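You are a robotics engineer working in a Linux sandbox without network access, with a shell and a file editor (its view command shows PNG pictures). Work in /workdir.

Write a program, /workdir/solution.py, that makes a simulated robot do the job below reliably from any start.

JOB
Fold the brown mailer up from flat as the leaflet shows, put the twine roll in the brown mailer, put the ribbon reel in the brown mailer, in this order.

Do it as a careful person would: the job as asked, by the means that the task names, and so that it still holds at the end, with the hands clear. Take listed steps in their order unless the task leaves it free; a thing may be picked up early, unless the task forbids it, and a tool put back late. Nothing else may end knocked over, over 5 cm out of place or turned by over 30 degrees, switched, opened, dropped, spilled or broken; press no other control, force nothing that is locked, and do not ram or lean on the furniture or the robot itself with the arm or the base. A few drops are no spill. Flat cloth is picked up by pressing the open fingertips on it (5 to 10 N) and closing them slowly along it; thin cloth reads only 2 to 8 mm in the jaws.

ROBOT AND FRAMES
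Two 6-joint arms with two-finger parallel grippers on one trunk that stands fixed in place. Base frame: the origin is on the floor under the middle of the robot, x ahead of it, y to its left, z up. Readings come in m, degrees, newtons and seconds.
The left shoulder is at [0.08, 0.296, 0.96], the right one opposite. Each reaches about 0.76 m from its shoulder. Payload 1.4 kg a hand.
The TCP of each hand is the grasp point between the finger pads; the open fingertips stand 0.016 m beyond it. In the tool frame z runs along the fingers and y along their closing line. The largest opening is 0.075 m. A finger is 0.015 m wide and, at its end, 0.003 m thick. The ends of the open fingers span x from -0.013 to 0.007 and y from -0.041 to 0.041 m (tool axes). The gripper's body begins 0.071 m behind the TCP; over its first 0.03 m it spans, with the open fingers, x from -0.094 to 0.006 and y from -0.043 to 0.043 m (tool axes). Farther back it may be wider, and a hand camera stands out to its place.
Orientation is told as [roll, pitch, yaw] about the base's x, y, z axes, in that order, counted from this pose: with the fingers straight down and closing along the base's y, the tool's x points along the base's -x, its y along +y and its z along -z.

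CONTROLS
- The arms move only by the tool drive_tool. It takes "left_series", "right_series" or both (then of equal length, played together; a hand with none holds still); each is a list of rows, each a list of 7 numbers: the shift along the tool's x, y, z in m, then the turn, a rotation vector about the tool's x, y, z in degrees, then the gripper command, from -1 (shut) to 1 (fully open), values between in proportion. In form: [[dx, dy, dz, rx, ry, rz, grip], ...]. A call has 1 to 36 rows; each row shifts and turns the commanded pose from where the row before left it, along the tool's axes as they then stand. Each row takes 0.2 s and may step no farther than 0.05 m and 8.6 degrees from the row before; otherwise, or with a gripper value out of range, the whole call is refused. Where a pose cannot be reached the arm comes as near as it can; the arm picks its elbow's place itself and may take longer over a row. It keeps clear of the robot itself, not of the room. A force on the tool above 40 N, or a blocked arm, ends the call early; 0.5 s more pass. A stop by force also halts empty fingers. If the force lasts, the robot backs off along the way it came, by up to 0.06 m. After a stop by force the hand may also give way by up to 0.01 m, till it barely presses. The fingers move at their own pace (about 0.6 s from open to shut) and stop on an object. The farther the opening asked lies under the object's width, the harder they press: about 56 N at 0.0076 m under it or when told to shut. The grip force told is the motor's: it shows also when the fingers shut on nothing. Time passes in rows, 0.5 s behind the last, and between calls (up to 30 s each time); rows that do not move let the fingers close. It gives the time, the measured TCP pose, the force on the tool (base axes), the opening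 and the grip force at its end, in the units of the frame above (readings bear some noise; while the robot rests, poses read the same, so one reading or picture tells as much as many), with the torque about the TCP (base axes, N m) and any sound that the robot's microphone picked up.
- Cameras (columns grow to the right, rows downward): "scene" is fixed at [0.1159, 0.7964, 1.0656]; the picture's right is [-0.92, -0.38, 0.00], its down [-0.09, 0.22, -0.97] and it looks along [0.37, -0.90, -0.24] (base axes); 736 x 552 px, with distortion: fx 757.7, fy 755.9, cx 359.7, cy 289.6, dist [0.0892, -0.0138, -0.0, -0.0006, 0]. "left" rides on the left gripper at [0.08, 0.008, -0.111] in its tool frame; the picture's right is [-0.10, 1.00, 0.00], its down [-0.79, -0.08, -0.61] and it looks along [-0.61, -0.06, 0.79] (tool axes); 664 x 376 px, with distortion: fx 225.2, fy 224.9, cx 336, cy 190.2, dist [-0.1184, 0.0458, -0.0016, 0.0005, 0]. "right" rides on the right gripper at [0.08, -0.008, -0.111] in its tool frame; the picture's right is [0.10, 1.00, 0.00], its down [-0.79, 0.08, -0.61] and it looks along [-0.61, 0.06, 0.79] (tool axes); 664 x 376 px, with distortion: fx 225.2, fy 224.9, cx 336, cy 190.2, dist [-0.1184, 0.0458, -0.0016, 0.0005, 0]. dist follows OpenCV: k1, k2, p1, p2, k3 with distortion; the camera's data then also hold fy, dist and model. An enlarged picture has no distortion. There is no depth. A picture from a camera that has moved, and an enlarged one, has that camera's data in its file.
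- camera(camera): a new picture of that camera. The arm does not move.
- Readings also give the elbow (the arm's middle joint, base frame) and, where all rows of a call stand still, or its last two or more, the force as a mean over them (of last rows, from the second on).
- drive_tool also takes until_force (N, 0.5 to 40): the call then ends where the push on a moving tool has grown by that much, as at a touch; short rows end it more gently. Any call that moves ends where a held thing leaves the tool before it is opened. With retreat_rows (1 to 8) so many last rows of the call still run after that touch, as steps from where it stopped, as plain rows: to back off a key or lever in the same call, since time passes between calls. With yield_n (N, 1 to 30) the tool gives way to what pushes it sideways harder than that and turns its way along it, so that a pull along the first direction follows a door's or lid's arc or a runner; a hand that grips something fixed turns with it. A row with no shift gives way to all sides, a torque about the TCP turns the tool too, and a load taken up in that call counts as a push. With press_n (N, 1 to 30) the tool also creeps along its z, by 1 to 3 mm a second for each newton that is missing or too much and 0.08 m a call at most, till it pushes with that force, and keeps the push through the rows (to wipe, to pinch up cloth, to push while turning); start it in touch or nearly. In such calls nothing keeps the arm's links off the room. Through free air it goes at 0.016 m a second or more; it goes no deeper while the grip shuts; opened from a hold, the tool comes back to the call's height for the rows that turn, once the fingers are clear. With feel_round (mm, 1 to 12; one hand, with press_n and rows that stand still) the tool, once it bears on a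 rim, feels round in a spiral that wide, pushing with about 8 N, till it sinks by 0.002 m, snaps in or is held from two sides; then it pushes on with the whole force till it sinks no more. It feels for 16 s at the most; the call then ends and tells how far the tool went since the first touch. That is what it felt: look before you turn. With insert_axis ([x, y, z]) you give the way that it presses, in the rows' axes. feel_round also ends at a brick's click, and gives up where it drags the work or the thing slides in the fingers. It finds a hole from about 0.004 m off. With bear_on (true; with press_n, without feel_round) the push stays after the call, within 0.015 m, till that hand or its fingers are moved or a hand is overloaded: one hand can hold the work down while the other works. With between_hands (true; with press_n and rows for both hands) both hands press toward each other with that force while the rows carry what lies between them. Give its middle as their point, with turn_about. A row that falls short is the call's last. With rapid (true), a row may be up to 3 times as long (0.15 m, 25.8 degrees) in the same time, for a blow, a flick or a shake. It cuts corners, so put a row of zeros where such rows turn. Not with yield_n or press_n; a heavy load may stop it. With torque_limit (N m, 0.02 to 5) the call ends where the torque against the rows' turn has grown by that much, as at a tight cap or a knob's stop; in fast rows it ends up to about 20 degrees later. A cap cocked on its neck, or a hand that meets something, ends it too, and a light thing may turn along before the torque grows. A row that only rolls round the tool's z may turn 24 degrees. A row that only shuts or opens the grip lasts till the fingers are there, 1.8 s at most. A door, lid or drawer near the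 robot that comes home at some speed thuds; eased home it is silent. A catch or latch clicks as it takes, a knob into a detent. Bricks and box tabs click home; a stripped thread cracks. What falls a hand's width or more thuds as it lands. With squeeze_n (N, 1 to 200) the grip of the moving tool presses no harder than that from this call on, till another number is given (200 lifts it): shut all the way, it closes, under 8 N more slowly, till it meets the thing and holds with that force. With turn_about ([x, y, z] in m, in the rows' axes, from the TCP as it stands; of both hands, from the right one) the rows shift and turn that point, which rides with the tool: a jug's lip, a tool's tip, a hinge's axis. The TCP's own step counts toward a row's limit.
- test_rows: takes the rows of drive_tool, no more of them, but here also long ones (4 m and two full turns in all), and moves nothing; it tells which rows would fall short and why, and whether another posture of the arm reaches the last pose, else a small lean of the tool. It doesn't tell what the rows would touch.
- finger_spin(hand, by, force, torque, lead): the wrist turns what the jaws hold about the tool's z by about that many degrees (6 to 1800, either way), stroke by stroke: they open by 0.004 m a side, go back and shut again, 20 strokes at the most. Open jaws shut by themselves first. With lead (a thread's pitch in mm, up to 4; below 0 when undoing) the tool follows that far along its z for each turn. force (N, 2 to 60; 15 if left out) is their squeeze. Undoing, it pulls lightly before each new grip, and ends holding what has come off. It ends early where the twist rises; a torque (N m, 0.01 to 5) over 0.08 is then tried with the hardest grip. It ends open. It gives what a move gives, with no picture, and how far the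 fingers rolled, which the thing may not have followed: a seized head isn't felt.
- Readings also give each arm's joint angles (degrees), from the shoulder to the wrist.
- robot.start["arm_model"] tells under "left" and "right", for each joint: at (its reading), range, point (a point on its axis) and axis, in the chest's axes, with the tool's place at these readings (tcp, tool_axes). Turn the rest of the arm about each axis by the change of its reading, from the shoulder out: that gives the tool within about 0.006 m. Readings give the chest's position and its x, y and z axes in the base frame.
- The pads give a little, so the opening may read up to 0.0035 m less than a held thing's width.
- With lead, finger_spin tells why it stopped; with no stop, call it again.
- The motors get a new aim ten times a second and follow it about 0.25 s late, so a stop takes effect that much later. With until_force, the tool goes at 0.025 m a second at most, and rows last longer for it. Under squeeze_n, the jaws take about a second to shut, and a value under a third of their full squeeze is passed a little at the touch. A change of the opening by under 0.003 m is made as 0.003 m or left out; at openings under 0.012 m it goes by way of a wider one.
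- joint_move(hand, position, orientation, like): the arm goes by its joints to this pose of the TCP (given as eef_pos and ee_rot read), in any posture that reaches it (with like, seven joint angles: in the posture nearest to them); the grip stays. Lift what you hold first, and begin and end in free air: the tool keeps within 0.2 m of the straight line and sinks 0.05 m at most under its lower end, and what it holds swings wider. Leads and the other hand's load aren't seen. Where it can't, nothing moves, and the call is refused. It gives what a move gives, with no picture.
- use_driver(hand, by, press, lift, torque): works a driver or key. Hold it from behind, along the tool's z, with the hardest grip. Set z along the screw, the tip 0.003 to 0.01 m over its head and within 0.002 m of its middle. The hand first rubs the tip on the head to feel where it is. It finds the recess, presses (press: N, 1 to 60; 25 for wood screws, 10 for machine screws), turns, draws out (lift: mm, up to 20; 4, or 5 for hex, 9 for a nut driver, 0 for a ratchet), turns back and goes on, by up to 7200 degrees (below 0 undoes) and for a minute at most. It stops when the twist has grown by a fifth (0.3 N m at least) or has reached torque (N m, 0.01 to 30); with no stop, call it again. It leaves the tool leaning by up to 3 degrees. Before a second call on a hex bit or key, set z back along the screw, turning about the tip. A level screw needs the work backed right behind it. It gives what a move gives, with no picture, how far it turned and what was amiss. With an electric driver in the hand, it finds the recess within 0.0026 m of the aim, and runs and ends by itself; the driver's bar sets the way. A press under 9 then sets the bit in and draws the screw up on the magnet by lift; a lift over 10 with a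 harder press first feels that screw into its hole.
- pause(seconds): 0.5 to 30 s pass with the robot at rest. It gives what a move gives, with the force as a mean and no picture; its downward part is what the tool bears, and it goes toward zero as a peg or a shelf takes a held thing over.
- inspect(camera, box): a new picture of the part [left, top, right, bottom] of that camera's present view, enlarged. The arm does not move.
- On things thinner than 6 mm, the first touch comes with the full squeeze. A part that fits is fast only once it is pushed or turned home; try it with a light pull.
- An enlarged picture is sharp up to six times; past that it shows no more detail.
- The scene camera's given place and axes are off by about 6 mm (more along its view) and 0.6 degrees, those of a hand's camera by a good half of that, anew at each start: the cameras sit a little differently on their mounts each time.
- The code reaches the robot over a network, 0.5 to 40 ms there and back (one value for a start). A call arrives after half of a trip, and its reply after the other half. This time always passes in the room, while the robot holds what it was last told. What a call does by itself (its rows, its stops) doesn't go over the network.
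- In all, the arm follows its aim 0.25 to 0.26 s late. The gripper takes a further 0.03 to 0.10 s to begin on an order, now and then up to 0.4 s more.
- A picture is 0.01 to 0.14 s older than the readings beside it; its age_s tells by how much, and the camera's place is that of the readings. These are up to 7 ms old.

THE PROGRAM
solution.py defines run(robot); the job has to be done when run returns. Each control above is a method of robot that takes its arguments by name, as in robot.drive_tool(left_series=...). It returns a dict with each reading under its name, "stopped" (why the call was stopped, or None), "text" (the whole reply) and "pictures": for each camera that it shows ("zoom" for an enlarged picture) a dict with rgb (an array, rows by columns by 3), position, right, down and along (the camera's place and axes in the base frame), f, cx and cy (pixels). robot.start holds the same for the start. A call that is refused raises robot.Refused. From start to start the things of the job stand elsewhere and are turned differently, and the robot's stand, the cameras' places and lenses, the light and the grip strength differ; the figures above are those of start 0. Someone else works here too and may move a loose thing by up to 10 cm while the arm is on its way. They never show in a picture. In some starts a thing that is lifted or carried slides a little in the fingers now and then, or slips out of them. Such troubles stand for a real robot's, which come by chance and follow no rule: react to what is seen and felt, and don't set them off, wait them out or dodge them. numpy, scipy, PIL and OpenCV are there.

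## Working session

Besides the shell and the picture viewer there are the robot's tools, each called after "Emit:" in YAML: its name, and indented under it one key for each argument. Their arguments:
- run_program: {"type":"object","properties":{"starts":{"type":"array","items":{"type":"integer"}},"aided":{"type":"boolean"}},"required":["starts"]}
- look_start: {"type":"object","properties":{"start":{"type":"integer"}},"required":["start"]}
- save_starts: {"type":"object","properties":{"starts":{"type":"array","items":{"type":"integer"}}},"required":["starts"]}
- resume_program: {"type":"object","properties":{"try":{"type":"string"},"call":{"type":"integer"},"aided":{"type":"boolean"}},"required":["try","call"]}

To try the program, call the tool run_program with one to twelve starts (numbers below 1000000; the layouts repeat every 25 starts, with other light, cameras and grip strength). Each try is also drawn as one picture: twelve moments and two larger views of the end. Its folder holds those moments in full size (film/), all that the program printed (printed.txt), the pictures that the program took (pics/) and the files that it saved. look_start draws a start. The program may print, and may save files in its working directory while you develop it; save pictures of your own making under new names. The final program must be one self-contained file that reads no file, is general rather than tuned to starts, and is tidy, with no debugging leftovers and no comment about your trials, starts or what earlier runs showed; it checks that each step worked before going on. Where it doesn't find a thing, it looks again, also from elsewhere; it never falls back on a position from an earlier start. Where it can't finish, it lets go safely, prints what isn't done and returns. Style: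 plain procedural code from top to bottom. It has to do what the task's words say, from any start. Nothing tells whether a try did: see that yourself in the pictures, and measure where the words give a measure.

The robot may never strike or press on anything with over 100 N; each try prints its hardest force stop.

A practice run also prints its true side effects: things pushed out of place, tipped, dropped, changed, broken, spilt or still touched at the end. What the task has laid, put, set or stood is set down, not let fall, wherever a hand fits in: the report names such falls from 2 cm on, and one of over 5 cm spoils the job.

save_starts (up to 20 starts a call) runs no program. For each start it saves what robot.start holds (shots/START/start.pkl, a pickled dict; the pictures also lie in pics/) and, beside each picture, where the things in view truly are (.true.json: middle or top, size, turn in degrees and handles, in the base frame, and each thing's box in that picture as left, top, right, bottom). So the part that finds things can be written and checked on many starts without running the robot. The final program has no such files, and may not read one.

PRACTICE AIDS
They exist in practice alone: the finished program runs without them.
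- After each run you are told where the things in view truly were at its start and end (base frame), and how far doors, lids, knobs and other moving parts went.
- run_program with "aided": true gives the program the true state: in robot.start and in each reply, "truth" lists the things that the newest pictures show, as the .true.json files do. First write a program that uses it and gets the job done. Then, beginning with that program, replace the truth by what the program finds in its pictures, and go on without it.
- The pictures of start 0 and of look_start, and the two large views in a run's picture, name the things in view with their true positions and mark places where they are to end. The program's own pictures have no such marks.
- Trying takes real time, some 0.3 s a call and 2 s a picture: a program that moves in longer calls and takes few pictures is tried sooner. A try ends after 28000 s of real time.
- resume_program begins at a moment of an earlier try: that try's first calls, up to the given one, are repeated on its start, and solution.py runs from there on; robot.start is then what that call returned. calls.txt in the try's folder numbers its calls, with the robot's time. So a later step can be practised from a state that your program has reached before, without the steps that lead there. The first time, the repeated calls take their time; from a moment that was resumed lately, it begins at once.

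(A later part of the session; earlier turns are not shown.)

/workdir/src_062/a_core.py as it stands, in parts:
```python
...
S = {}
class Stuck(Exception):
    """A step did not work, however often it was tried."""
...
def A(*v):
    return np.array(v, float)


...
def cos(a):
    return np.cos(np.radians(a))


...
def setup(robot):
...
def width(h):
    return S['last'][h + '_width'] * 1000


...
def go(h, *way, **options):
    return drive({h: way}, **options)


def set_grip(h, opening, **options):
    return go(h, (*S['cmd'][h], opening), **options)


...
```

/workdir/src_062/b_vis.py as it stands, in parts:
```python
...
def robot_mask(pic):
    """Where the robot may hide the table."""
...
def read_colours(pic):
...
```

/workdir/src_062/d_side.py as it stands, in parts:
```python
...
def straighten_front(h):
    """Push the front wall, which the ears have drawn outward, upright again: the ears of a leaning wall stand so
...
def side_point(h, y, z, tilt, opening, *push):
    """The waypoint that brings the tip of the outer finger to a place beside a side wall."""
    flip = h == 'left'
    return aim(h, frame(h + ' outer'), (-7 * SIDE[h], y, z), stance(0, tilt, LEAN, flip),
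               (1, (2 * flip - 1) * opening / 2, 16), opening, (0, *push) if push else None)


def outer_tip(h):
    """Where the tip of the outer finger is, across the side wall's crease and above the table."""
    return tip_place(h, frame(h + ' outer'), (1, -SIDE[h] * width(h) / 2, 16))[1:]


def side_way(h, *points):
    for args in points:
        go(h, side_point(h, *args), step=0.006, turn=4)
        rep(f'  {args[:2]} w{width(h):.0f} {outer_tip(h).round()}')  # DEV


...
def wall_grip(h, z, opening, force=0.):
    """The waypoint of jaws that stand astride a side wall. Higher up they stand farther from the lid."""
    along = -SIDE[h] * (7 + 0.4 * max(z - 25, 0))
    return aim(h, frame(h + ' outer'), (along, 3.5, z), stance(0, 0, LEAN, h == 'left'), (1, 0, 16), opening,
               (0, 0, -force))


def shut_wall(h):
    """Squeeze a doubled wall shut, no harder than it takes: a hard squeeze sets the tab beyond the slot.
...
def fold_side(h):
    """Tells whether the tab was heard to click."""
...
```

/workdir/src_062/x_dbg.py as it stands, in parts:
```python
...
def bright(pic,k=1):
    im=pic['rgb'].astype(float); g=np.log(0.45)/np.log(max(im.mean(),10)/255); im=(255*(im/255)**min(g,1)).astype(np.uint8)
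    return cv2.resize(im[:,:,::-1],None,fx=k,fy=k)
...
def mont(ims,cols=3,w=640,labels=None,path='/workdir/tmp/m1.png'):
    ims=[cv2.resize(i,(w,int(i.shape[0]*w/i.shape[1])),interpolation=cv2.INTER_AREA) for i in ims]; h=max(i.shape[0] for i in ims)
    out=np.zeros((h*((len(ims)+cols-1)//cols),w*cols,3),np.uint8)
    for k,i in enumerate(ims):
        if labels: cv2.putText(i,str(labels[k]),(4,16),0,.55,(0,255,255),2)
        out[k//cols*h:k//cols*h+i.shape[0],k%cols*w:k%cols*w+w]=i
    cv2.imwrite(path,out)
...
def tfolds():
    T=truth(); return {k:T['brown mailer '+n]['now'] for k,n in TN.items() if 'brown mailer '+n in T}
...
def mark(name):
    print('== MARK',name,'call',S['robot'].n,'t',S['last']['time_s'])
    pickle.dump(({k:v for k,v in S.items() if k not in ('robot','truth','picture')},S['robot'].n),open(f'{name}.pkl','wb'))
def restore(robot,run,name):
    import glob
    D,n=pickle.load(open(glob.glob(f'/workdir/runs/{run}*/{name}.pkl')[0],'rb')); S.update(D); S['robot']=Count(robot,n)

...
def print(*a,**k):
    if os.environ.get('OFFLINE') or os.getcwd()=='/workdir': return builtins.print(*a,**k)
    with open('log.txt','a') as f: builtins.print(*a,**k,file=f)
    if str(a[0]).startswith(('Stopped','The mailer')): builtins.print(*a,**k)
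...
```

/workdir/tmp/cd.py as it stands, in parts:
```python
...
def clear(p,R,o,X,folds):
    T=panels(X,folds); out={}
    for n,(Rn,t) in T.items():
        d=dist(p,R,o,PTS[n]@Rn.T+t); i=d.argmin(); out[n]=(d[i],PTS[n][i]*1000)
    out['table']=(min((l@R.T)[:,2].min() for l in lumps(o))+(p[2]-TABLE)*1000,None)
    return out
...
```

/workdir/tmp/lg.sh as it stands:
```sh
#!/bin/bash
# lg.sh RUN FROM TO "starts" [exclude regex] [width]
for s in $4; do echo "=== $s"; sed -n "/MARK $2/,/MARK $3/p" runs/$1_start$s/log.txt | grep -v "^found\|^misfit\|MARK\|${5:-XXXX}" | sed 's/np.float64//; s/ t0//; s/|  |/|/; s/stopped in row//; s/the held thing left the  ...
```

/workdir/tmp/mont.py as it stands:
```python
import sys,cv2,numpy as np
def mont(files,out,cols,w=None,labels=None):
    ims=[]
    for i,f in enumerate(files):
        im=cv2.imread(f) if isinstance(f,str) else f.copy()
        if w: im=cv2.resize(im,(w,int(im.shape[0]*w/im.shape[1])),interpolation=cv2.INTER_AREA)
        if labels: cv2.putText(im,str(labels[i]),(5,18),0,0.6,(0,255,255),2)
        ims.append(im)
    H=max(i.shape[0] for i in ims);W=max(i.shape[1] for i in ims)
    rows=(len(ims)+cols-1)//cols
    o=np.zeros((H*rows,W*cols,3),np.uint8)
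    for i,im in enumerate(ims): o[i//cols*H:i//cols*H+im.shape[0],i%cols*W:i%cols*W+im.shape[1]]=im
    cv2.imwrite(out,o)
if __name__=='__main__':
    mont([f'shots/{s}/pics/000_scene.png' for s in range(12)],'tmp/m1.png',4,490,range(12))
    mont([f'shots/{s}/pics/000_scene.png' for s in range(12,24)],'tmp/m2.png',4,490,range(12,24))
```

```bash
cd /workdir && cat tmp/L.py tmp/zm.py; ls runs/062_start74 runs/062_start74/pics | head -80; tmp/lg.sh 062 clamped right "55" 2>&1 | cut -c1-150 | sed -n '18,100p'
```

```text
import glob as _g
for _f in sorted(_g.glob('/workdir/src/[a-x]_*.py')): exec(compile(open(_f).read(),_f,'exec'))
import sys,glob,cv2,numpy as np
sys.path.insert(0,'/workdir/tmp')
from mont import mont
run=sys.argv[1] if len(sys.argv)>1 and sys.argv[1]!='-' else sorted(glob.glob('/workdir/runs/*'),key=lambda s:int(s.split('/')[-1].split('_')[0]))[-1]
if not run.startswith('/'): run=glob.glob(f'/workdir/runs/{run}*')[0]
pat=sys.argv[2] if len(sys.argv)>2 else '*'
cols=int(sys.argv[3]) if len(sys.argv)>3 else 4
w=int(sys.argv[4]) if len(sys.argv)>4 else 490
f=[x for x in sorted(glob.glob(f'{run}/pics/{pat}.png')) if '/000_' not in x] if '/' not in pat else sorted(glob.glob(f'{run}/{pat}.png'))
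if len(sys.argv)>5: f=eval('f['+sys.argv[5]+']')
ims=[]
for x in f:
    im=cv2.imread(x).astype(float); g=np.log(0.45)/np.log(max(im.mean(),10)/255); ims.append((255*(im/255)**min(g,1)).astype(np.uint8))
mont(ims,'/workdir/tmp/m1.png',cols,w,[x.split('/')[-1][:-4] for x in f]); print(run,len(f))
runs/062_start74:
ajar.pkl
back.pkl
calls.txt
clamped.pkl
ears.pkl
film
film.png
front.pkl
log.txt
pics
printed.txt
ready.pkl
room.pkl
solution.py
station.pkl
turned.pkl
v001.pkl
v002.pkl
v003.pkl
v004.pkl
v005.pkl
v006.pkl
v007.pkl
v008.pkl
v009.pkl
v010.pkl
v011.pkl
v012.pkl
v013.pkl
v014.pkl
v015.pkl
v016.pkl
v017.pkl
v018.pkl
v019.pkl
v020.pkl
v021.pkl
v022.pkl
v023.pkl
v024.pkl
v025.pkl
v026.pkl
v027.pkl
v028.pkl
v029.pkl
v030.pkl
v031.pkl
v032.pkl
v033.pkl
v034.pkl
v035.pkl

runs/062_start74/pics:
000_left.json
000_left.png
000_right.json
000_right.png
000_scene.json
000_scene.png
003_scene.json
003_scene.png
004_scene.json
004_scene.png
008_left.json
008_left.png
012_left.json
012_left.png
016_left.json
016_left.png
019_left.json
019_left.png
023_left.json
023_left.png
026_left.json
026_left.png
031_left.json
031_left.png
036_left.json
036_left.png
 roll 4 4 w3.6 | ro-0 rt65 ri20 | r:[-13,-48,3] f[1,1,3]
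 roll 3 -8 w3.6 | rt76 | r:[-13,-47,3] f[-2,-2,8]
 roll 3 -16 w3.6 | rt83 ri22 | r:[-12,-46,4] f[-3,-1,8]
 lifted w3.2 | B79 ro30 rt58 ri10 | M[-7,-6,1] y-3 t1 r:[-8,-39,36] f[2,-1,-2]
top | rt47 ri15 | M[-7,-6,0] y-3 r:[-16,-48,101] f[5,0,-4]
 SEE29 right [447, -21] -93 d[4,1,-2] y-0.5 221 0.91 F89 tuck17 B81 lid-4 ri12/15 li14 ro12 rt50/47
 (-62, (5.0)) w75 [-60. 7.] | ro12 | M[-4,-1,0] y0 
 (-50, (5.0)) w75 [-48. 7.] | 
 (-44, 17) w75 [-44. 14.] | ro17 | M[-4,-2,0] y0 t1 
 (-36, 28) w75 [-38. 25.] | ro28 | M[-4,-2,2] y-1 t2 
 (-22, 37) w75 [-22. 39.] | B85 lbe94 lo2 ro50 | M[-6,-3,6] y-2 t6 
 (-2, 39) w75 [ 0. 41.] | B79 rbe88 ro84 | M[-6,-5,0] y-3 t1 
 (-2, 38) w57 [ 1. 37.] | lbe96 ro82 | M[-8,-7,1] y-4 t1 
 (-2, 37) w45 [ 2. 37.] | ro87 rt67 ri20 | 
 (-2, 36) w34 [ 2. 40.] | rbe93 rt77 ri34 | M[-7,-6,0] y-3 
 (-2, 34) w28 [ 0. 42.] | rbe90 rt74 ri61 | 
 (-2, 25) w25 [ 1. 27.] | rfe91 ro88 rt72 ri84 | 
 shut 7 w11.2 B79.9 lbe94.7 lo1.1 rfe89.5 rbe90.1 ro89.8 rt68.7 ri107.8 | r:[-5,9,26] f[0,0,2]
 shut 12 w9.2 ri110.9 | M[-7,-5,0] y-3 t1 r:[-4,9,26] f[1,2,0]
 down 9 w9.6 B80.5 | M[-7,-5,-1] y-3 r:[-6,10,22] f[0,0,12]
 down 15 w9.6 rt69.6 | r:[-9,10,14] f[-2,1,13]
 again rbe89.3 rt66.9 ri106.1 | M[-7,-5,0] y-3 r:[-5,9,24] f[0,0,-3]
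 shut 7 w9.6 rt68.3 ri111.7 | r:[-6,8,24] f[1,2,0]
 down 9 w9.6 | M[-7,-5,-1] y-3 r:[-8,9,20] f[-3,-1,13]
 down 15 w10.0 B81.2 rt69.9 ri110.1 | r:[-13,10,6] f[1,2,9]
 again B83.7 lbe93.9 rt66.5 ri105.7 | M[-6,-4,2] y-2 t2 r:[-7,9,24] f[0,1,-2]
 shut 7 w9.6 rt69.9 ri110.1 | M[-6,-4,1] y-2 t2 r:[-8,8,24] f[1,1,0]
 down 9 w9.6 B81.4 | M[-6,-4,-1] y-2 r:[-11,8,18] f[-2,0,11]
 down 15 w9.6 rt71.1 ri109.0 | r:[-13,9,12] f[0,2,13]
 again B82.1 ro89.2 rt66.8 ri103.9 | M[-5,-3,0] y-2 r:[-7,9,24] f[0,1,-2]
 shut 7 w8.8 ro90.0 rt69.4 ri110.7 | M[-6,-3,0] y-2 r:[-8,7,23] f[0,-1,0]
 eased w8.8 | M[-5,-3,0] y-2 
 down 9 w8.8 | M[-5,-3,-1] y-2 r:[-10,9,20] f[-1,0,13]
 down 15 w8.8 | r:[-11,9,18] f[-1,-1,18]
closed 0 | rbe85 ro52 rt47 ri66 | M[-6,-4,0] y-2 
 SEE30 right [445, -17] -95 d[2,1,-1] y-0.2 190 0.89 F88 tuck17 B84 lid-4 ri66 li14 ro51 rt46
 SEE31 right [444, -16] -94 d[1,0,-1] y-0.1 193 0.91 F89 tuck18 B85/82 lid-6 ri66 li14 ro51 rt47
 (-62, (12.0)) w75 [-61. 15.] | 
 (-50, (12.0)) w75 [-49. 13.] | 
 (-44, 17) w75 [-40. 19.] | 
 (-36, 28) w75 [-30. 34.] | 
 (-22, 37) w75 [-15. 45.] | ro73 | 
 (-2, 39) w75 [ 0. 43.] | lbe96 rbe90 ro90 | M[-3,-3,0] y-2 
 (-2, 38) w52 [ 1. 39.] | lbe99 ro87 | M[-5,-7,0] y-5 t1 
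 (-2, 37) w44 [-3. 30.] | rbe86 ro75 | M[-6,-8,0] y-6 t1 
CUT 5 (right hand): HELD
CUT 4 (left hand): the arm was blocked; the commanded pose []
 (-2, 36) w34 [ 1. 39.] | B84 rbe88 ro81 rt45 ri82 | M[-8,-6,1] y-5 t1 
 (-2, 34) w27 [ 1. 34.] | lbe97 ro88 rt60 ri93 | M[-7,-4,0] y-4 
 (-2, 25) w27 [-4. 19.] | rbe89 ro89 rt68 ri101 | M[-7,-5,0] y-4 
 shut 7 w10.0 B82.8 lbe96.2 rt70.1 ri109.9 | M[-7,-3,0] y-3 r:[-11,8,18] f[1,2,0]
 down 9 w9.6 rt72.6 ri107.6 | M[-7,-3,-1] y-3 r:[-12,9,14] f[-2,0,11]
 down 15 w10.0 rt75.3 ri104.9 | r:[-15,9,9] f[-1,1,12]
 again lbe95.2 rt73.8 | M[-6,-2,0] y-2 r:[-8,6,22] f[5,4,-3]
 shut 7 w9.6 rt73.0 ri107.1 | r:[-9,7,22] f[1,1,0]
 down 9 w9.6 lbe94.5 rt76.1 ri104.1 | M[-5,-2,-1] y-2 r:[-10,7,17] f[-3,-1,14]
 down 15 w10.0 rt78.7 ri101.7 | r:[-13,8,9] f[0,2,12]
 again rt76.0 ri102.9 | M[-5,-1,0] y-1 r:[-10,5,21] f[0,0,-2]
 shut 7 w9.2 rt74.7 ri105.6 | r:[-9,6,20] f[0,0,0]
 down 9 w9.2 lbe93.9 rt75.4 ri104.8 | M[-4,-1,-1] y-1 r:[-11,7,17] f[-2,1,12]
 down 15 w9.6 rt79.1 ri101.3 | r:[-15,7,6] f[0,2,11]
 again rt76.9 ri102.1 | M[-4,-1,0] y-1 r:[-11,4,21] f[1,0,-1]
 shut 7 w9.2 B83.4 lbe93.3 rt75.2 ri105.1 | M[-4,0,0] y0 r:[-10,6,21] f[0,-2,0]
 down 9 w9.6 rt77.5 ri102.8 | M[-4,0,-1] y0 r:[-12,6,15] f[-1,0,10]
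 down 15 w9.6 rt78.4 ri101.9 | r:[-17,6,3] f[1,1,10]
closed 0 | M[-3,0,0] y0 
 SEE32 right [445, -15] -95 d[2,1,-1] y-0.4 189 0.9 F90/86 tuck17 B86 lid-5 ri95 li14 ro90 rt85/77
 on top | rt81 ri98 | M[-2,0,1] y1 t2 r:[-10,21,59] f[-1,-1,0]
 seat 8 F88.6 lbe92.4 rt81.0 ri98.1 | M[-2,-1,-1] y1 r:[-15,20,51] f[0,0,8]
 seat 16 ro89.4 rt91.6 ri87.6 | r:[-17,20,46] f[2,3,14]
seated | M[-2,0,1] y1 t2 
clamp wall w8.8 | ri89 | M[-2,0,-1] y1 r:[-9,5,12] f[-2,0,18]
unpin | B87 lbe87 | M[-2,0,0] y1 
```

```bash
cd /workdir && for s in 50 52 53 54 55 57 58 64 65 67 73 74; do echo "== $s"; sed -n '/MARK ears/,/MARK right/p' runs/062_start$s/log.txt | grep -E "around|on ear|swung|^clamp w|^unpin|upright|deep|clamped w|roll 3 -16|lifted|^top|CUT" | sed 's/ t0//; s/|  |/|/; s/  */ /g; s/stopped in row//; s/the held thing left the tool.*/HELD/' | cut -c1-100 | head -14 | tr '\n' ';' | sed 's/upright[^;]*;//' | cut -c1-700; echo; done
```

```text
== 50
 around | M[2,-1,-1] y1 l:[34,86,36] f[-6,4,2]; on ear w2.2 | l:[36,85,34] f[0,-1,0]; swung | B85 | l:[21,84,26] f[-1,0,8];clamp w2.2 | l:[17,83,19] f[-3,0,16];unpin | M[2,-1,0] y1 ;  deep w24.2 d-2.9 x4.0 | lbe92 ro24 rt3 ri18 | M[-6,-1,0] y-3 ; deep w15.8 d-1.1 x4.0 | ro26 | ; deep w15.8 d-0.8 x6.5 | ; clamped w2.5 d5.1 | ro22 rt10 ri8 | M[-7,-1,0] y-4 r:[-9,-44,21] f[-1,-1,1]; roll 3 -16 w4.0 | rt83 ri21 | r:[-13,-49,3] f[-4,-1,9]; lifted w3.1 | lbe93 ro33 rt54 ri10 | M[-6,-1,1] y-4 t1 r:[-6,-39,34] f[1,-1,-3];top | rt46 ri15 | M[-6,0,0] y-3 r:[-15,-49,99] f[-1,-2,-3];clamp wall w8.7 | ri86 | M[-3,2,-1] y1 r:[-3,2,15] f[1,2,17];

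== 52
 around | M[2,2,-1] y-0 l:[33,85,37] f[-2,1,0]; on ear w2.2 | lbe90 | l:[35,84,37] f[1,0,0]; swung | B86 | l:[20,84,26] f[-2,3,3];clamp w2.2 | l:[17,87,23] f[-2,1,18];unpin | B88 | M[2,2,0] y-0 ;  deep w23.4 d-6.3 x4.0 | ro21 rt4 ri16 | M[-3,0,0] y-1 ; deep w15.4 d-2.8 x4.0 | lbe89 | M[-4,-1,0] y-2 ; deep w15.4 d-0.6 x7.8 | ; clamped w2.6 d4.0 | rt18 ri2 | M[-4,-2,0] y-2 r:[-10,-44,23] f[-4,0,3]; roll 3 -16 w2.9 | rt95 ri10 | r:[-13,-49,4] f[-3,0,8]; lifted w2.6 | ro30 rt61 ri6 | M[-3,-1,1] y-2 t1 r:[-5,-41,36] f[1,-1,-3];top | B92 rt54 ri11 | M[-3,-1,0] y-2 r:[-19,-51,99] f[-4,-2,-3];CUT  5 (right hand): HELD;

== 53
 around | M[2,-1,-1] y-0 l:[36,89,35] f[-1,-1,2]; on ear w2.0 | l:[36,85,35] f[-2,1,-1]; swung | B85 lbe89 | l:[23,86,26] f[-2,0,5];clamp w2.0 | l:[19,86,21] f[-1,0,16];unpin | M[2,-1,0] y-0 ;  upright 2.5 lbe85.7 | M[0,7,0] y3 r:[-54,-75,39] f[-4,-3,3]; deep w23.0 d-4.7 x4.0 | lbe88 ro26 rt4 ri20 | M[-6,-3,0] y-3 ; deep w14.6 d-2.3 x4.0 | M[-7,-4,0] y-3 ; deep w14.6 d1.3 x7.5 | M[-7,-4,0] y-4 ; clamped w3.2 d4.8 | lbe89 ro23 rt11 ri11 | M[-7,-5,-1] y-4 r:[-9,-43,23] f[-1,-2,0]; roll 3 -16 w3.8 | rt82 ri24 | r:[-13,-47,4] f[-4,-2,5]; lifted w3.1 | ro34 rt54 ri11 | M[-7,-4,0] y-4 t1 r:[-6,-37,37] f[1,0,-4];top | rt46 ri18 | M[-7,-4,0] y-4 r:[-16,-47,102] f[6,0,-3];

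== 54
 around | M[3,0,-1] y-1 l:[33,85,36] f[-2,0,1]; on ear w2.0 | lbe89 | l:[36,84,35] f[1,-1,-1]; swung | B87 | l:[21,85,26] f[-2,1,5];clamp w2.0 | l:[16,82,20] f[-1,0,15];unpin | M[3,1,0] y-1 ;  deep w24.7 d-3.0 x4.0 | lbe90 ro23 rt4 ri16 | M[-6,0,0] y-3 ; deep w16.3 d-0.1 x4.0 | M[-6,-1,0] y-3 ; deep w13.4 d1.3 x5.7 | ro25 | M[-7,-1,0] y-4 ; clamped w2.9 d4.1 | rt9 ri9 | r:[-10,-44,22] f[-2,0,1]; roll 3 -16 w3.2 | rt90 | r:[-11,-48,4] f[-4,-1,10]; lifted w2.9 | ro30 rt60 ri8 | M[-6,0,0] y-3 t1 r:[-5,-40,32] f[1,-2,-3];top | rt51 ri12 | M[-6,0,0] y-3 r:[-14,-49,99] f[0,0,-2];clamp wall w8.8 | ri86 | M[-4,3,-1] y-0 r:[-6,2,14] f[0,1,19];

== 55
 around | l:[29,85,34] f[-3,1,1]; on ear w2.0 | lbe90 | l:[31,85,34] f[0,0,1]; swung | B76 | l:[23,85,28] f[1,-1,4];clamp w2.0 | l:[18,86,23] f[-1,-1,16];unpin | ;  upright 2.5 lbe88.1 | M[-1,4,0] y2 r:[-56,-75,39] f[-4,-3,3]; deep w24.0 d-1.7 x4.0 | lbe92 ro22 rt4 ri16 | M[-6,-4,0] y-2 t1 ; deep w15.6 d0.1 x4.0 | ro24 | M[-6,-5,0] y-3 t1 ; deep w15.6 d1.0 x5.5 | ; clamped w2.4 d4.2 | ro23 rt11 ri7 | M[-7,-6,0] y-3 t1 r:[-9,-43,24] f[0,-1,0]; roll 3 -16 w3.6 | rt83 ri22 | r:[-12,-46,4] f[-3,-1,8]; lifted w3.2 | B79 ro30 rt58 ri10 | M[-7,-6,1] y-3 t1 r:[-8,-39,36] f[2,-1,-2];top | rt47 ri15 | M[-7,-6,0] y-3 r:[-16,-48,101] f[5,0,-4];

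== 57
 around | M[2,0,-1] y-0 l:[32,86,38] f[-3,1,0]; on ear w2.2 | lbe90 | l:[33,85,37] f[1,0,2]; swung | B84 | l:[19,86,27] f[-1,0,4];clamp w2.2 | l:[14,84,20] f[-4,2,15];unpin | M[2,0,0] y-0 ;  deep w24.7 d-3.3 x4.0 | lbe89 ro22 rt4 ri18 | M[-2,-2,0] y-2 ; deep w16.3 d-0.6 x4.0 | M[-3,-3,0] y-3 ; deep w13.4 d0.0 x6.1 | ro24 | ; clamped w2.9 d4.6 | ro20 rt18 ri4 | M[-3,-3,-1] y-3 r:[-7,-45,21] f[0,-1,2]; roll 3 -16 w3.1 | rt94 ri11 | r:[-9,-49,3] f[-2,0,8]; lifted w2.9 | ro30 rt60 ri8 | M[-3,-2,1] y-3 t1 r:[-4,-41,34] f[1,0,-3];top | B87 rt53 ri14 | M[-3,-2,0] y-2 r:[-15,-49,97] f[1,-1,-2];clamp wall w8.9 | ri86 | r:[-6,3,11] f[-1,-2,16];

== 58
 around | l:[34,86,37] f[-2,1,1]; on ear w1.9 | lbe90 | l:[36,85,36] f[0,1,1]; swung | B85 | l:[21,86,27] f[-2,0,5];clamp w1.9 | l:[17,87,22] f[-4,0,16];unpin | ;  upright 2.5 lbe88.2 | M[-2,5,0] y1 r:[-55,-76,38] f[-4,-2,2]; deep w24.0 d-3.8 x4.0 | lbe91 ro23 rt3 ri18 | M[-5,-1,0] y-3 ; deep w13.8 d-1.5 x4.0 | ro25 | M[-6,-2,0] y-4 ; deep w13.8 d2.3 x6.8 | ; clamped w2.9 d3.5 | rt8 ri9 | M[-7,-3,0] y-5 r:[-11,-45,23] f[0,0,0]; roll 3 -16 w3.8 | rt83 | r:[-13,-49,3] f[-4,-1,9]; lifted w3.2 | ro34 rt54 ri10 | M[-6,-2,0] y-4 r:[-6,-39,35] f[2,0,-2];top | rt47 ri15 | M[-5,-1,0] y-4 r:[-16,-52,99] f[-3,-4,-4];

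== 64
 around | M[2,-1,-1] y-0 l:[32,86,34] f[-3,0,0]; on ear w2.1 | l:[34,85,34] f[1,0,0]; swung | B86 | l:[21,85,25] f[0,0,5];clamp w2.1 | l:[17,86,20] f[-2,-1,17];unpin | M[2,-1,0] y-0 ;  deep w24.6 d-2.3 x4.0 | lbe91 ro25 rt4 ri19 | M[-7,-3,0] y-3 ; deep w16.2 d-0.9 x4.0 | ro27 | M[-7,-4,0] y-4 ; deep w13.3 d0.2 x6.3 | ; clamped w2.7 d2.7 | ro24 ri15 | M[-8,-4,0] y-4 r:[-9,-45,24] f[1,-1,1]; roll 3 -16 w3.4 | rt64 | M[-8,-5,0] y-5 r:[-13,-47,5] f[-5,-3,9]; lifted w2.9 | ro32 rt45 ri22 | M[-7,-3,0] y-3 r:[-5,-38,38] f[3,1,-3];top | rt36 | r:[-16,-49,103] f[2,0,-2];clamp wall w8.9 | ri86 | M[-2,-1,-1] y-0 r:[-4,4,18] f[-1,0,19];

== 65
 around | M[3,1,-1] y-0 l:[33,84,38] f[-4,2,0]; on ear w2.0 | lbe89 | l:[33,84,35] f[-1,0,0]; swung | B88 | l:[19,83,24] f[-2,1,4];clamp w2.0 | l:[15,84,20] f[-1,0,16];unpin | M[3,1,0] y-0 ;  upright 2.5 lbe86.1 | M[0,6,0] y2 r:[-53,-75,35] f[-4,-1,2]; deep w24.4 d-4.6 x4.0 | lbe88 ro19 ri24 | M[-5,-1,0] y-2 ; deep w16.0 d-1.5 x4.0 | ro20 rt3 | M[-6,-2,0] y-3 ; deep w13.2 d-0.9 x6.8 | ; clamped w2.8 d4.7 | lbe90 ro17 rt13 ri13 | M[-7,-3,0] y-4 r:[-10,-46,16] f[-6,-4,1]; roll 3 -16 w3.8 | rt83 ri23 | r:[-12,-47,3] f[-3,-1,11]; lifted w3.2 | ro30 rt56 ri13 | M[-6,-2,0] y-4 t1 r:[-7,-39,33] f[2,-1,-3];top | rt46 ri19 | M[-6,-2,0] y-4 r:[-17,-47,97] f[1,0,-3];

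== 67
 around | l:[33,83,36] f[-9,4,2]; on ear w2.2 | lbe90 | l:[35,84,35] f[-1,-1,0]; swung | B87 | l:[21,83,25] f[-5,4,4];clamp w2.2 | l:[17,85,21] f[0,1,16];unpin | ;  upright 2.5 lbe86.9 | M[-1,7,0] y3 r:[-53,-77,37] f[-5,-3,2]; deep w24.5 d-3.8 x4.0 | lbe89 ro22 rt4 ri17 | M[-6,-2,0] y-3 ; deep w16.2 d-1.1 x4.0 | ro24 | M[-6,-3,0] y-3 ; deep w13.3 d0.4 x6.4 | M[-6,-3,0] y-4 ; clamped w2.9 d2.5 | ro22 rt16 ri4 | M[-7,-3,0] y-4 r:[-8,-46,23] f[-1,-1,1]; roll 3 -16 w3.2 | rt93 ri12 | r:[-11,-49,3] f[-7,-5,10]; lifted w2.9 | ro29 rt61 ri8 | M[-6,-3,0] y-4 t1 r:[-6,-42,35] f[1,-1,-2];top | rt53 ri13 | M[-6,-2,0] y-3 r:[-15,-49,99] f[1,-1,-2];

== 73
 around | M[3,1,-1] y-1 l:[34,83,39] f[-8,4,1]; on ear w2.0 | lbe90 | l:[34,84,36] f[-1,-1,-1]; swung | B86 | l:[20,84,26] f[-1,0,4];clamp w2.0 | l:[15,84,21] f[-3,1,18];unpin | M[3,1,0] y-1 ;  deep w24.8 d-2.3 x4.0 | lbe93 ro21 rt4 ri18 | M[-6,-3,0] y-4 ; deep w16.2 d-0.3 x4.0 | ; deep w13.4 d0.7 x5.8 | ro22 | ; clamped w2.7 d3.3 | ro20 rt10 ri12 | M[-7,-4,0] y-5 r:[-13,-46,20] f[-1,-1,0]; roll 3 -16 w3.6 | rt86 ri20 | r:[-13,-48,5] f[-4,-1,12]; lifted w3.0 | B89 ro29 rt57 ri12 | M[-6,-2,1] y-4 t1 r:[-8,-40,33] f[1,-1,-4];top | rt48 ri15 | M[-6,-2,0] y-3 r:[-19,-51,99] f[1,0,-3];clamp wall w8.8 | F89 | M[-2,0,-1] y-1 r:[-6,1,16] f[-1,-1,20];

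== 74
 around | M[2,1,-1] y0 l:[33,86,36] f[-2,0,0]; on ear w2.2 | lbe89 | l:[34,85,35] f[0,1,0]; swung | B86 | l:[21,86,25] f[1,-1,4];clamp w2.2 | l:[15,86,21] f[-4,0,19];unpin | M[2,2,0] y0 ;  deep w24.7 d-5.4 x4.0 | lbe91 ro13 ri22 | M[-6,-1,0] y-3 ; deep w14.0 d-3.1 x4.0 | M[-6,-2,0] y-4 t1 ; deep w13.9 d-0.4 x8.0 | ; clamped w2.9 d3.4 | lbe92 rt12 ri17 | M[-7,-3,0] y-4 r:[-14,-47,17] f[1,-2,0]; roll 3 -16 w3.4 | rt86 | r:[-14,-48,5] f[-3,-2,10]; lifted w3.1 | lo3 rbe69 ro12 rt71 ri12 | M[-6,-1,4] y-4 t3 r:[-8,-44,30] f[1,-2,-4];top | lo2 rt48 ri17 | M[-6,-2,1] y-4 t1 r:[-15,-50,102] f[0,-1,-2];CUT None ['an: row 5 (row 5: the arm would meet the other arm; short by 0.009 m and 2.0 degrees)'];
```

```bash
cd /workdir && cat > tmp/pv.py <<'E'
import sys,os
os.environ['OFFLINE']='1'
exec(open('tmp/L.py').read())
def load(f):
    pic,X,fo,D=pickle.load(open(f,'rb')); S.update(D); read_colours(pic); pic['robot']=robot_mask(pic); return pic,X,fo
if __name__=='__main__':
    ims=[];lab=[]
    for a in sys.argv[3:]:
        r,s,n=a.split(':'); pic,X,fo=load(f'runs/{r}_start{s}/v{int(n):03d}.pkl'); ims.append(bright(pic,2)); lab.append(a)
    mont(ims,int(sys.argv[1]),int(sys.argv[2]),lab)
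E
python3 tmp/pv.py 2 900 062:74:22 062:73:22 062:64:44 062:65:49
```

```text
(no output)
```

View /workdir/tmp/m1.png

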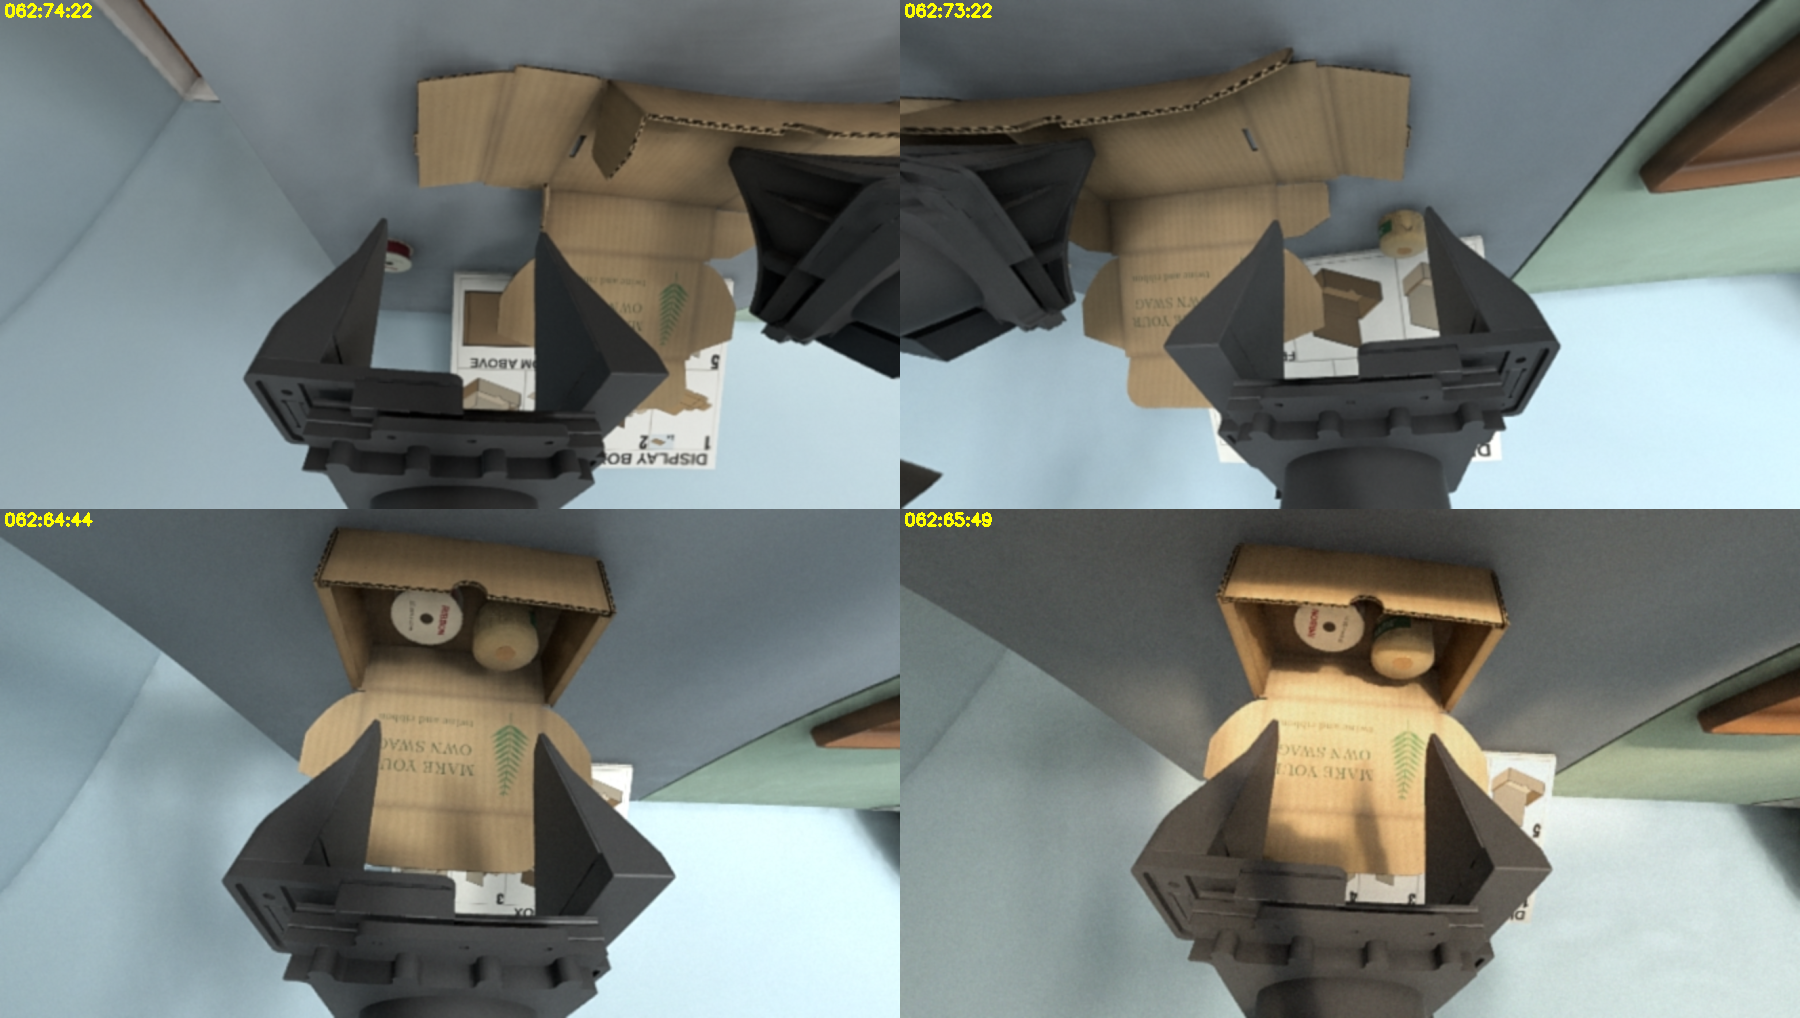

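```bash
cd /workdir && cat mk.sh; ls -t dev | head -5; cat dev/$(ls -t dev | head -1); grep MARK runs/062_start52/log.txt runs/062_start74/log.txt runs/062_start58/log.txt; for s in 50 53 54 57 58 64 65 67 73; do grep -B2 "heard: click" runs/062_start$s/log.txt | cut -c1-100 | sed 's/|.*//' | tr '\n' ';'; echo; done
```

```text
#!/bin/bash
cat /workdir/src/[a-x]_*.py $1 > /workdir/solution.py
e15.py
e14.py
e12.py
base.py
e13.py
def onwall(th,r): return (-51.5-r*np.cos(np.radians(th)),1.5+r*np.sin(np.radians(th)))
def run(robot):
    begin(robot,22); S['X']=(rv([0,0,-50]),A(.396,-.056,.74))
    p,R=S['cmd']['left']; go('left',(p+[0,0,.1],R,1)); 
    jmove('left',A(.3,.25,.95),R0)
    h='right'; u=26; RR=ori(0,0,25); tip=(-4,3,16)
    jmove(h,*wp(h,(u,-130,110),RR,tip)); snap(h); retruth(); rep('start')
    RL=ori(-10,20,-15); tl=(1,0,16)
    jmove('left',*wp('left',(-30,42,80),RL,tl))
    go('left',wp('left',(-30,42,10),RL,tl,0),still=1)
    go('left',wp('left',(-30,42,3),RL,tl,F=(0,0,-2)),step=.004)
    go('left',wp('left',(-30,42,3),RL,tl,F=(0,0,-15)),step=.008,still=1); rep('Lpress','left',tl)
    def w(th,T,r=40):
        c,s=np.cos(np.radians(th)),np.sin(np.radians(th)); v,z=onwall(th,r)
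        return wp(h,(u,v-1.5*s,z-1.5*c),RR,tip,0,F=(0,T*s,T*c))
    def to(tag,*a): go(h,*a,still=1); rep(tag,h,tip)
    go(h,wp(h,(u,-110,35),RR,tip,0))
    go(h,w(55,0),w(70,1),w(90,3))
    def over(): to('over',w(90,1),w(110,3),w(130,3),w(147,3))
    def free(): to('   free',w(130,1),w(110,0),w(90,0),w(70,0),w(60,0))
    over(); free()
    for i in range(3): over(); free()
    for n in (1,1,4):
        over()
        for i in range(n): S['last']=robot.pause(seconds=30)
        rep(f'held {n}'); free()
    for i in range(4): S['last']=robot.pause(seconds=30); rep('wait')
runs/062_start52/log.txt:== MARK ready call 96 t 113.8
runs/062_start52/log.txt:== MARK room call 96 t 113.8
runs/062_start52/log.txt:== MARK station call 153 t 201.3
runs/062_start52/log.txt:== MARK front call 225 t 320.4
runs/062_start52/log.txt:== MARK back call 280 t 421.5
runs/062_start52/log.txt:== MARK turned call 335 t 493.6
runs/062_start52/log.txt:== MARK ajar call 394 t 580.0
runs/062_start52/log.txt:== MARK ears call 466 t 730.8
runs/062_start52/log.txt:== MARK clamped call 483 t 757.5
runs/062_start52/log.txt:== MARK right call 703 t 1091.0
runs/062_start74/log.txt:== MARK ready call 106 t 130.2
runs/062_start74/log.txt:== MARK room call 123 t 154.9
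runs/062_start74/log.txt:== MARK station call 145 t 190.8
runs/062_start74/log.txt:== MARK front call 214 t 312.1
runs/062_start74/log.txt:== MARK back call 268 t 412.7
runs/062_start74/log.txt:== MARK turned call 325 t 492.2
runs/062_start74/log.txt:== MARK ajar call 396 t 599.2
runs/062_start74/log.txt:== MARK ears call 470 t 754.7
runs/062_start74/log.txt:== MARK clamped call 487 t 782.1
runs/062_start58/log.txt:== MARK ready call 105 t 120.3
runs/062_start58/log.txt:== MARK room call 105 t 120.3
runs/062_start58/log.txt:== MARK station call 179 t 230.7
runs/062_start58/log.txt:== MARK front call 249 t 352.7
runs/062_start58/log.txt:== MARK back call 304 t 454.1
runs/062_start58/log.txt:== MARK turned call 364 t 533.1
runs/062_start58/log.txt:== MARK ajar call 424 t 621.3
runs/062_start58/log.txt:== MARK ears call 498 t 774.8
runs/062_start58/log.txt:== MARK clamped call 515 t 801.1
runs/062_start58/log.txt:== MARK right call 608 t 943.2
runs/062_start58/log.txt:== MARK left call 707 t 1097.1
runs/062_start58/log.txt:== MARK twine call 734 t 1133.8
runs/062_start58/log.txt:== MARK ribbo call 760 t 1168.1
  again ro89.1 rt72.0 ri98.9 ;  shut 7 w9.6 ro90.0 rt69.9 ri110.1 ;  down 9 w10.2 rt81.4 ri99.0 ;--;  again li101.2 ;  shut 7 w9.3 lt78.7 ;  down 9 w9.3 lt80.3 li100.1 ;
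  shut 45 w9.0 lbe92.5 rfe89.5 rt70.2 ri109.9 ;  eased w9.7 ro89.9 rt71.1 ri109.0 ;  down 9 w9.9 rt81.2 ri99.2 ;--;  shut 45 w8.6 lt69.6 li110.5 ;  eased w8.6  ;  down 9 w9.5 lbe89.4 lo89.5 lt85.9 li94.6 ;
  shut 45 w9.1 rt69.6 ri110.5 ;  eased w9.7 rt70.6 ri109.5 ;  down 9 w9.9 rt83.0 ri97.4 ;--;  shut 45 w8.6 F88.3 lt68.5 li111.5 ;  eased w8.6  ;  down 9 w9.6 F88.9 lfe89.4 lo89.6 lt82.3 li98.1 ;
  shut 45 w9.1 lbe92.7 rt69.8 ri110.3 ;  eased w9.8 ro89.8 rt73.8 ri106.4 ;  down 9 w10.1 rt82.1 ri98.3 ;--;  shut 7 w9.1 lo90.0 lt69.0 li111.0 ;  eased w9.1  ;  down 9 w9.4 lt80.4 li100.0 ;
  shut 7 w11.5 rt70.6 ri105.2 ;  shut 12 w9.3 ro89.9 ri109.9 ;  down 9 w9.9 rt80.6 ri99.8 ;--;  again lt75.6 li103.4 ;  shut 7 w9.3 lt77.0 ;  down 9 w9.3 lt80.3 li100.1 ;
  shut 12 w21.5  ;  shut 25 w9.5 lbe94.5 ro89.9 rt70.6 ri109.5 ;  down 9 w9.9 rt80.4 ri100.0 ;--;  shut 45 w8.5 lt69.6 li110.4 ;  eased w9.2  ;  down 9 w9.5 F89.1 lfe89.4 lo89.6 lt86.0 li94.5 ;
  again lbe93.2 ro89.1 rt74.6 ri96.5 ;  shut 7 w9.2 ro90.0 rt70.1 ri110.0 ;  down 9 w10.0 rt81.1 ri99.3 ;--;  shut 7 w9.0 lo90.0 lt69.5 li110.5 ;  eased w9.2  ;  down 9 w9.4 F88.9 lt81.1 li99.3 ;
  shut 25 w19.8 ro90.0 rt90.2 ri71.0 ;  shut 45 w9.4 lbe92.9 rt68.6 ri111.4 ;  down 9 w10.1 rt80.8 ri99.6 ;--;  shut 45 w8.6 F88.2 lt68.4 li111.6 ;  eased w9.4  ;  down 9 w9.4 lt85.7 li94.8 ;
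  shut 12 w15.5 rt79.4 ri89.1 ;  shut 25 w9.8 lbe96.3 ro89.9 rt69.9 ri109.6 ;  down 9 w10.4 rt81.9 ri98.5 ;--;  shut 45 w8.6 F88.3 lfe89.5 lt70.1 li110.0 ri86.3 ;  eased w9.2  ;  down 9 w9.3 lt87.8 li92.7 ;
```

```bash
cd /workdir && cat > tmp/x63.py <<'E'

def utab(h):
    f=tfolds()
    if h+' outer' not in f or h+' top' not in f or h+' inner' not in f: return 'u?'
    o,t,i=f[h+' outer'],f[h+' top'],f[h+' inner']
    return f'o{o:.1f} t{t:.1f} i{i:.1f} u{88.2+53.1*cos(o)+6.9*cos(o+t)+52.4*cos(o+t+i):.2f}'
def close_side(h):
    clicks, z = S['clicks'], np.clip(S['seen'][h + ' outer'] / 3, 5, 12)
    go(h, side_point(h, -85, 62, 50, 75), side_point(h, -70, 22, 50, 75), still=1)
    side_way(h, (-62, z, 50, 75), (-50, z, 50, 75), (-44, 17, 50, 75, 0.5, 0.5), (-36, 28, 53, 75, 1.2, 1),
             (-22, 37, 58, 75, 2.3, 1))
    extra = np.zeros(2)
    for z, tilt, opening, inward, down in ((39, 58, 75, 2.2, 0), (38, 56, 52, 2, 0), (37, 38, 44, 1.4, 0.5),
                                           (36, 19, 35, 0.9, 1.3), (34, 0, 27, 0.6, 2), (25, 0, 26, 0.6, 3.5)):
        side_way(h, (-2, z, tilt, opening, inward + extra[0], extra[1] - down))
        extra += np.clip(0.12 * (A(-2, z) - outer_tip(h)), -0.6, 0.6)
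    shut_wall(h)
    mark('shut')
    tests(h)
def say(tag,h): print(tag,f'w{width(h):.2f} g{S["last"][h+"_grip_force"]:.1f}',utab(h),f'z{outer_tip(h)[1]:.0f}','CLICK' if 'click' in S['last']['text'] else '')
def tests(h):
    say('shut',h)
    go(h, wall_grip(h, 24, None), step=0.005, still=1)
    for sq in (1,2,3,4,5,7,2,3):
        set_grip(h,16,still=2); say('  open',h)
        set_grip(h,0,squeeze_n=sq,still=5); say(f'squeeze {sq}',h)
    for c in (11,10.5,10,9.5,9,8.5,8,9,9.5,10):
        set_grip(h,16,still=2,squeeze_n=200)
        set_grip(h,c,still=3); say(f'pos {c}',h)
    raise Stuck('end')
def run(robot):
    setup(robot) if 0 else None
    S.clear(); restore(robot,'062_start52','clamped'); S['last']=robot.start
    try:
        straighten_front('right'); fold_side('right')
    except Stuck as e: print('Stopped',e)
E
./mk.sh tmp/x63.py
```

```text
(no output)
```

Emit:
resume_program:
  try: "062_start52"
  call: 483
  aided: true

```text
start 52: the program ran to its end; ended at 914 s after 103 calls; force stops 1, the hardest at 40 N; side effects: box left back ear is still touched; box right side is still touched; box right inner is still touched; picture: runs/063_start52/film.png
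truly, at the start (base frame, m): brown mailer middle [0.472, -0.096, 0.741], turned -18.0 degrees; twine roll middle [0.355, 0.208, 0.759], turned -156.0 degrees; brown mailer inside top [0.473, -0.092, 0.743], turned -18.0 degrees; ribbon reel middle [0.337, -0.369, 0.75], turned -27.0 degrees; brown mailer left inner wall middle [0.307, -0.042, 0.741], turned to -0.0 degrees (shut 90.0, open 0.0); brown mailer left wall top middle [0.334, -0.051, 0.741], turned to -0.0 degrees (shut 90.0, open 0.0); brown mailer left back ear middle [0.394, 0.01, 0.741], turned to 0.0 degrees (shut 90.0, open 0.0); brown mailer left outer wall middle [0.363, -0.06, 0.741], turned to -0.0 degrees (shut 90.0, open 0.0); brown mailer left lid wing middle [0.429, 0.081, 0.741], turned to 0.0 degrees (shut 90.0, open 0.0); brown mailer left front ear middle [0.346, -0.136, 0.741], turned to -0.0 degrees (shut 90.0, open 0.0); brown mailer back wall middle [0.496, -0.022, 0.741], turned to -0.0 degrees (shut 90.0, open 0.0); brown mailer lid middle [0.52, 0.051, 0.741], turned to -0.0 degrees (shut 90.0, open 0.0); brown mailer front wall middle [0.448, -0.17, 0.741], turned to 0.0 degrees (shut 90.0, open 0.0); brown mailer tuck flap middle [0.543, 0.12, 0.741], turned to -0.0 degrees (shut 90.0, open 0.0); brown mailer right back ear middle [0.598, -0.057, 0.741], turned to 0.0 degrees (shut 90.0, open 0.0); brown mailer right lid wing middle [0.612, 0.021, 0.741], turned to 0.0 degrees (shut 90.0, open 0.0)
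truly, at the end (base frame, m): brown mailer middle [0.449, -0.022, 0.742], turned -85.0 degrees; twine roll middle [0.604, 0.216, 0.759], turned -156.0 degrees; brown mailer inside top [0.453, -0.022, 0.744], turned -85.0 degrees; ribbon reel middle [0.45, -0.395, 0.75], turned -26.0 degrees; brown mailer right front ear middle [0.426, -0.11, 0.77], turned to 89.5 degrees (shut 90.0, open 0.0); brown mailer right inner wall middle [0.456, -0.104, 0.773], turned to 110.5 degrees (shut 90.0, open 0.0); brown mailer right outer wall middle [0.457, -0.11, 0.77], turned to 90.0 degrees (shut 90.0, open 0.0); brown mailer left back ear middle [0.469, 0.066, 0.766], turned to 87.0 degrees (shut 90.0, open 0.0); brown mailer right wall top middle [0.457, -0.107, 0.797], turned to 69.6 degrees (shut 90.0, open 0.0); brown mailer left front ear middle [0.411, 0.057, 0.768], turned to 95.6 degrees (shut 90.0, open 0.0); brown mailer left outer wall middle [0.438, 0.092, 0.742], turned to 1.1 degrees (shut 90.0, open 0.0); brown mailer right back ear middle [0.485, -0.104, 0.768], turned to 89.5 degrees (shut 90.0, open 0.0); brown mailer left wall top middle [0.436, 0.122, 0.742], turned to 0.7 degrees (shut 90.0, open 0.0); brown mailer left lid wing middle [0.489, 0.079, 0.845], turned to 0.2 degrees (shut 90.0, open 0.0); brown mailer left inner wall middle [0.433, 0.15, 0.748], turned to 12.8 degrees (shut 90.0, open 0.0); brown mailer front wall middle [0.396, -0.027, 0.769], turned to 86.5 degrees (shut 90.0, open 0.0)
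truly, parts that move: brown mailer left inner wall turns from 90 (shut) to 0 (open) degrees: -0 at the start, -0 to 37.2 on the way, 12.8 at the end; brown mailer left wall top turns from 90 (shut) to 0 (open) degrees: -0 at the start, -0 to 12.5 on the way, 0.7 at the end; brown mailer left back ear turns from 90 (shut) to 0 (open) degrees: 0 at the start, 0 to 141.9 on the way, 87 at the end; brown mailer left outer wall turns from 90 (shut) to 0 (open) degrees: -0 at the start, -0.3 to 2.6 on the way, 1.1 at the end; brown mailer left lid wing turns from 90 (shut) to 0 (open) degrees: 0 at the start, 0 to 0.3 on the way, 0.2 at the end; brown mailer left front ear turns from 90 (shut) to 0 (open) degrees: -0 at the start, -24.2 to 160.4 on the way, 95.6 at the end; brown mailer back wall turns from 90 (shut) to 0 (open) degrees: -0 at the start, -0.2 to 127.5 on the way, 92.1 at the end; brown mailer lid turns from 90 (shut) to 0 (open) degrees: -0 at the start, -10.6 to 11.8 on the way, -0.2 at the end
Stopped end
```

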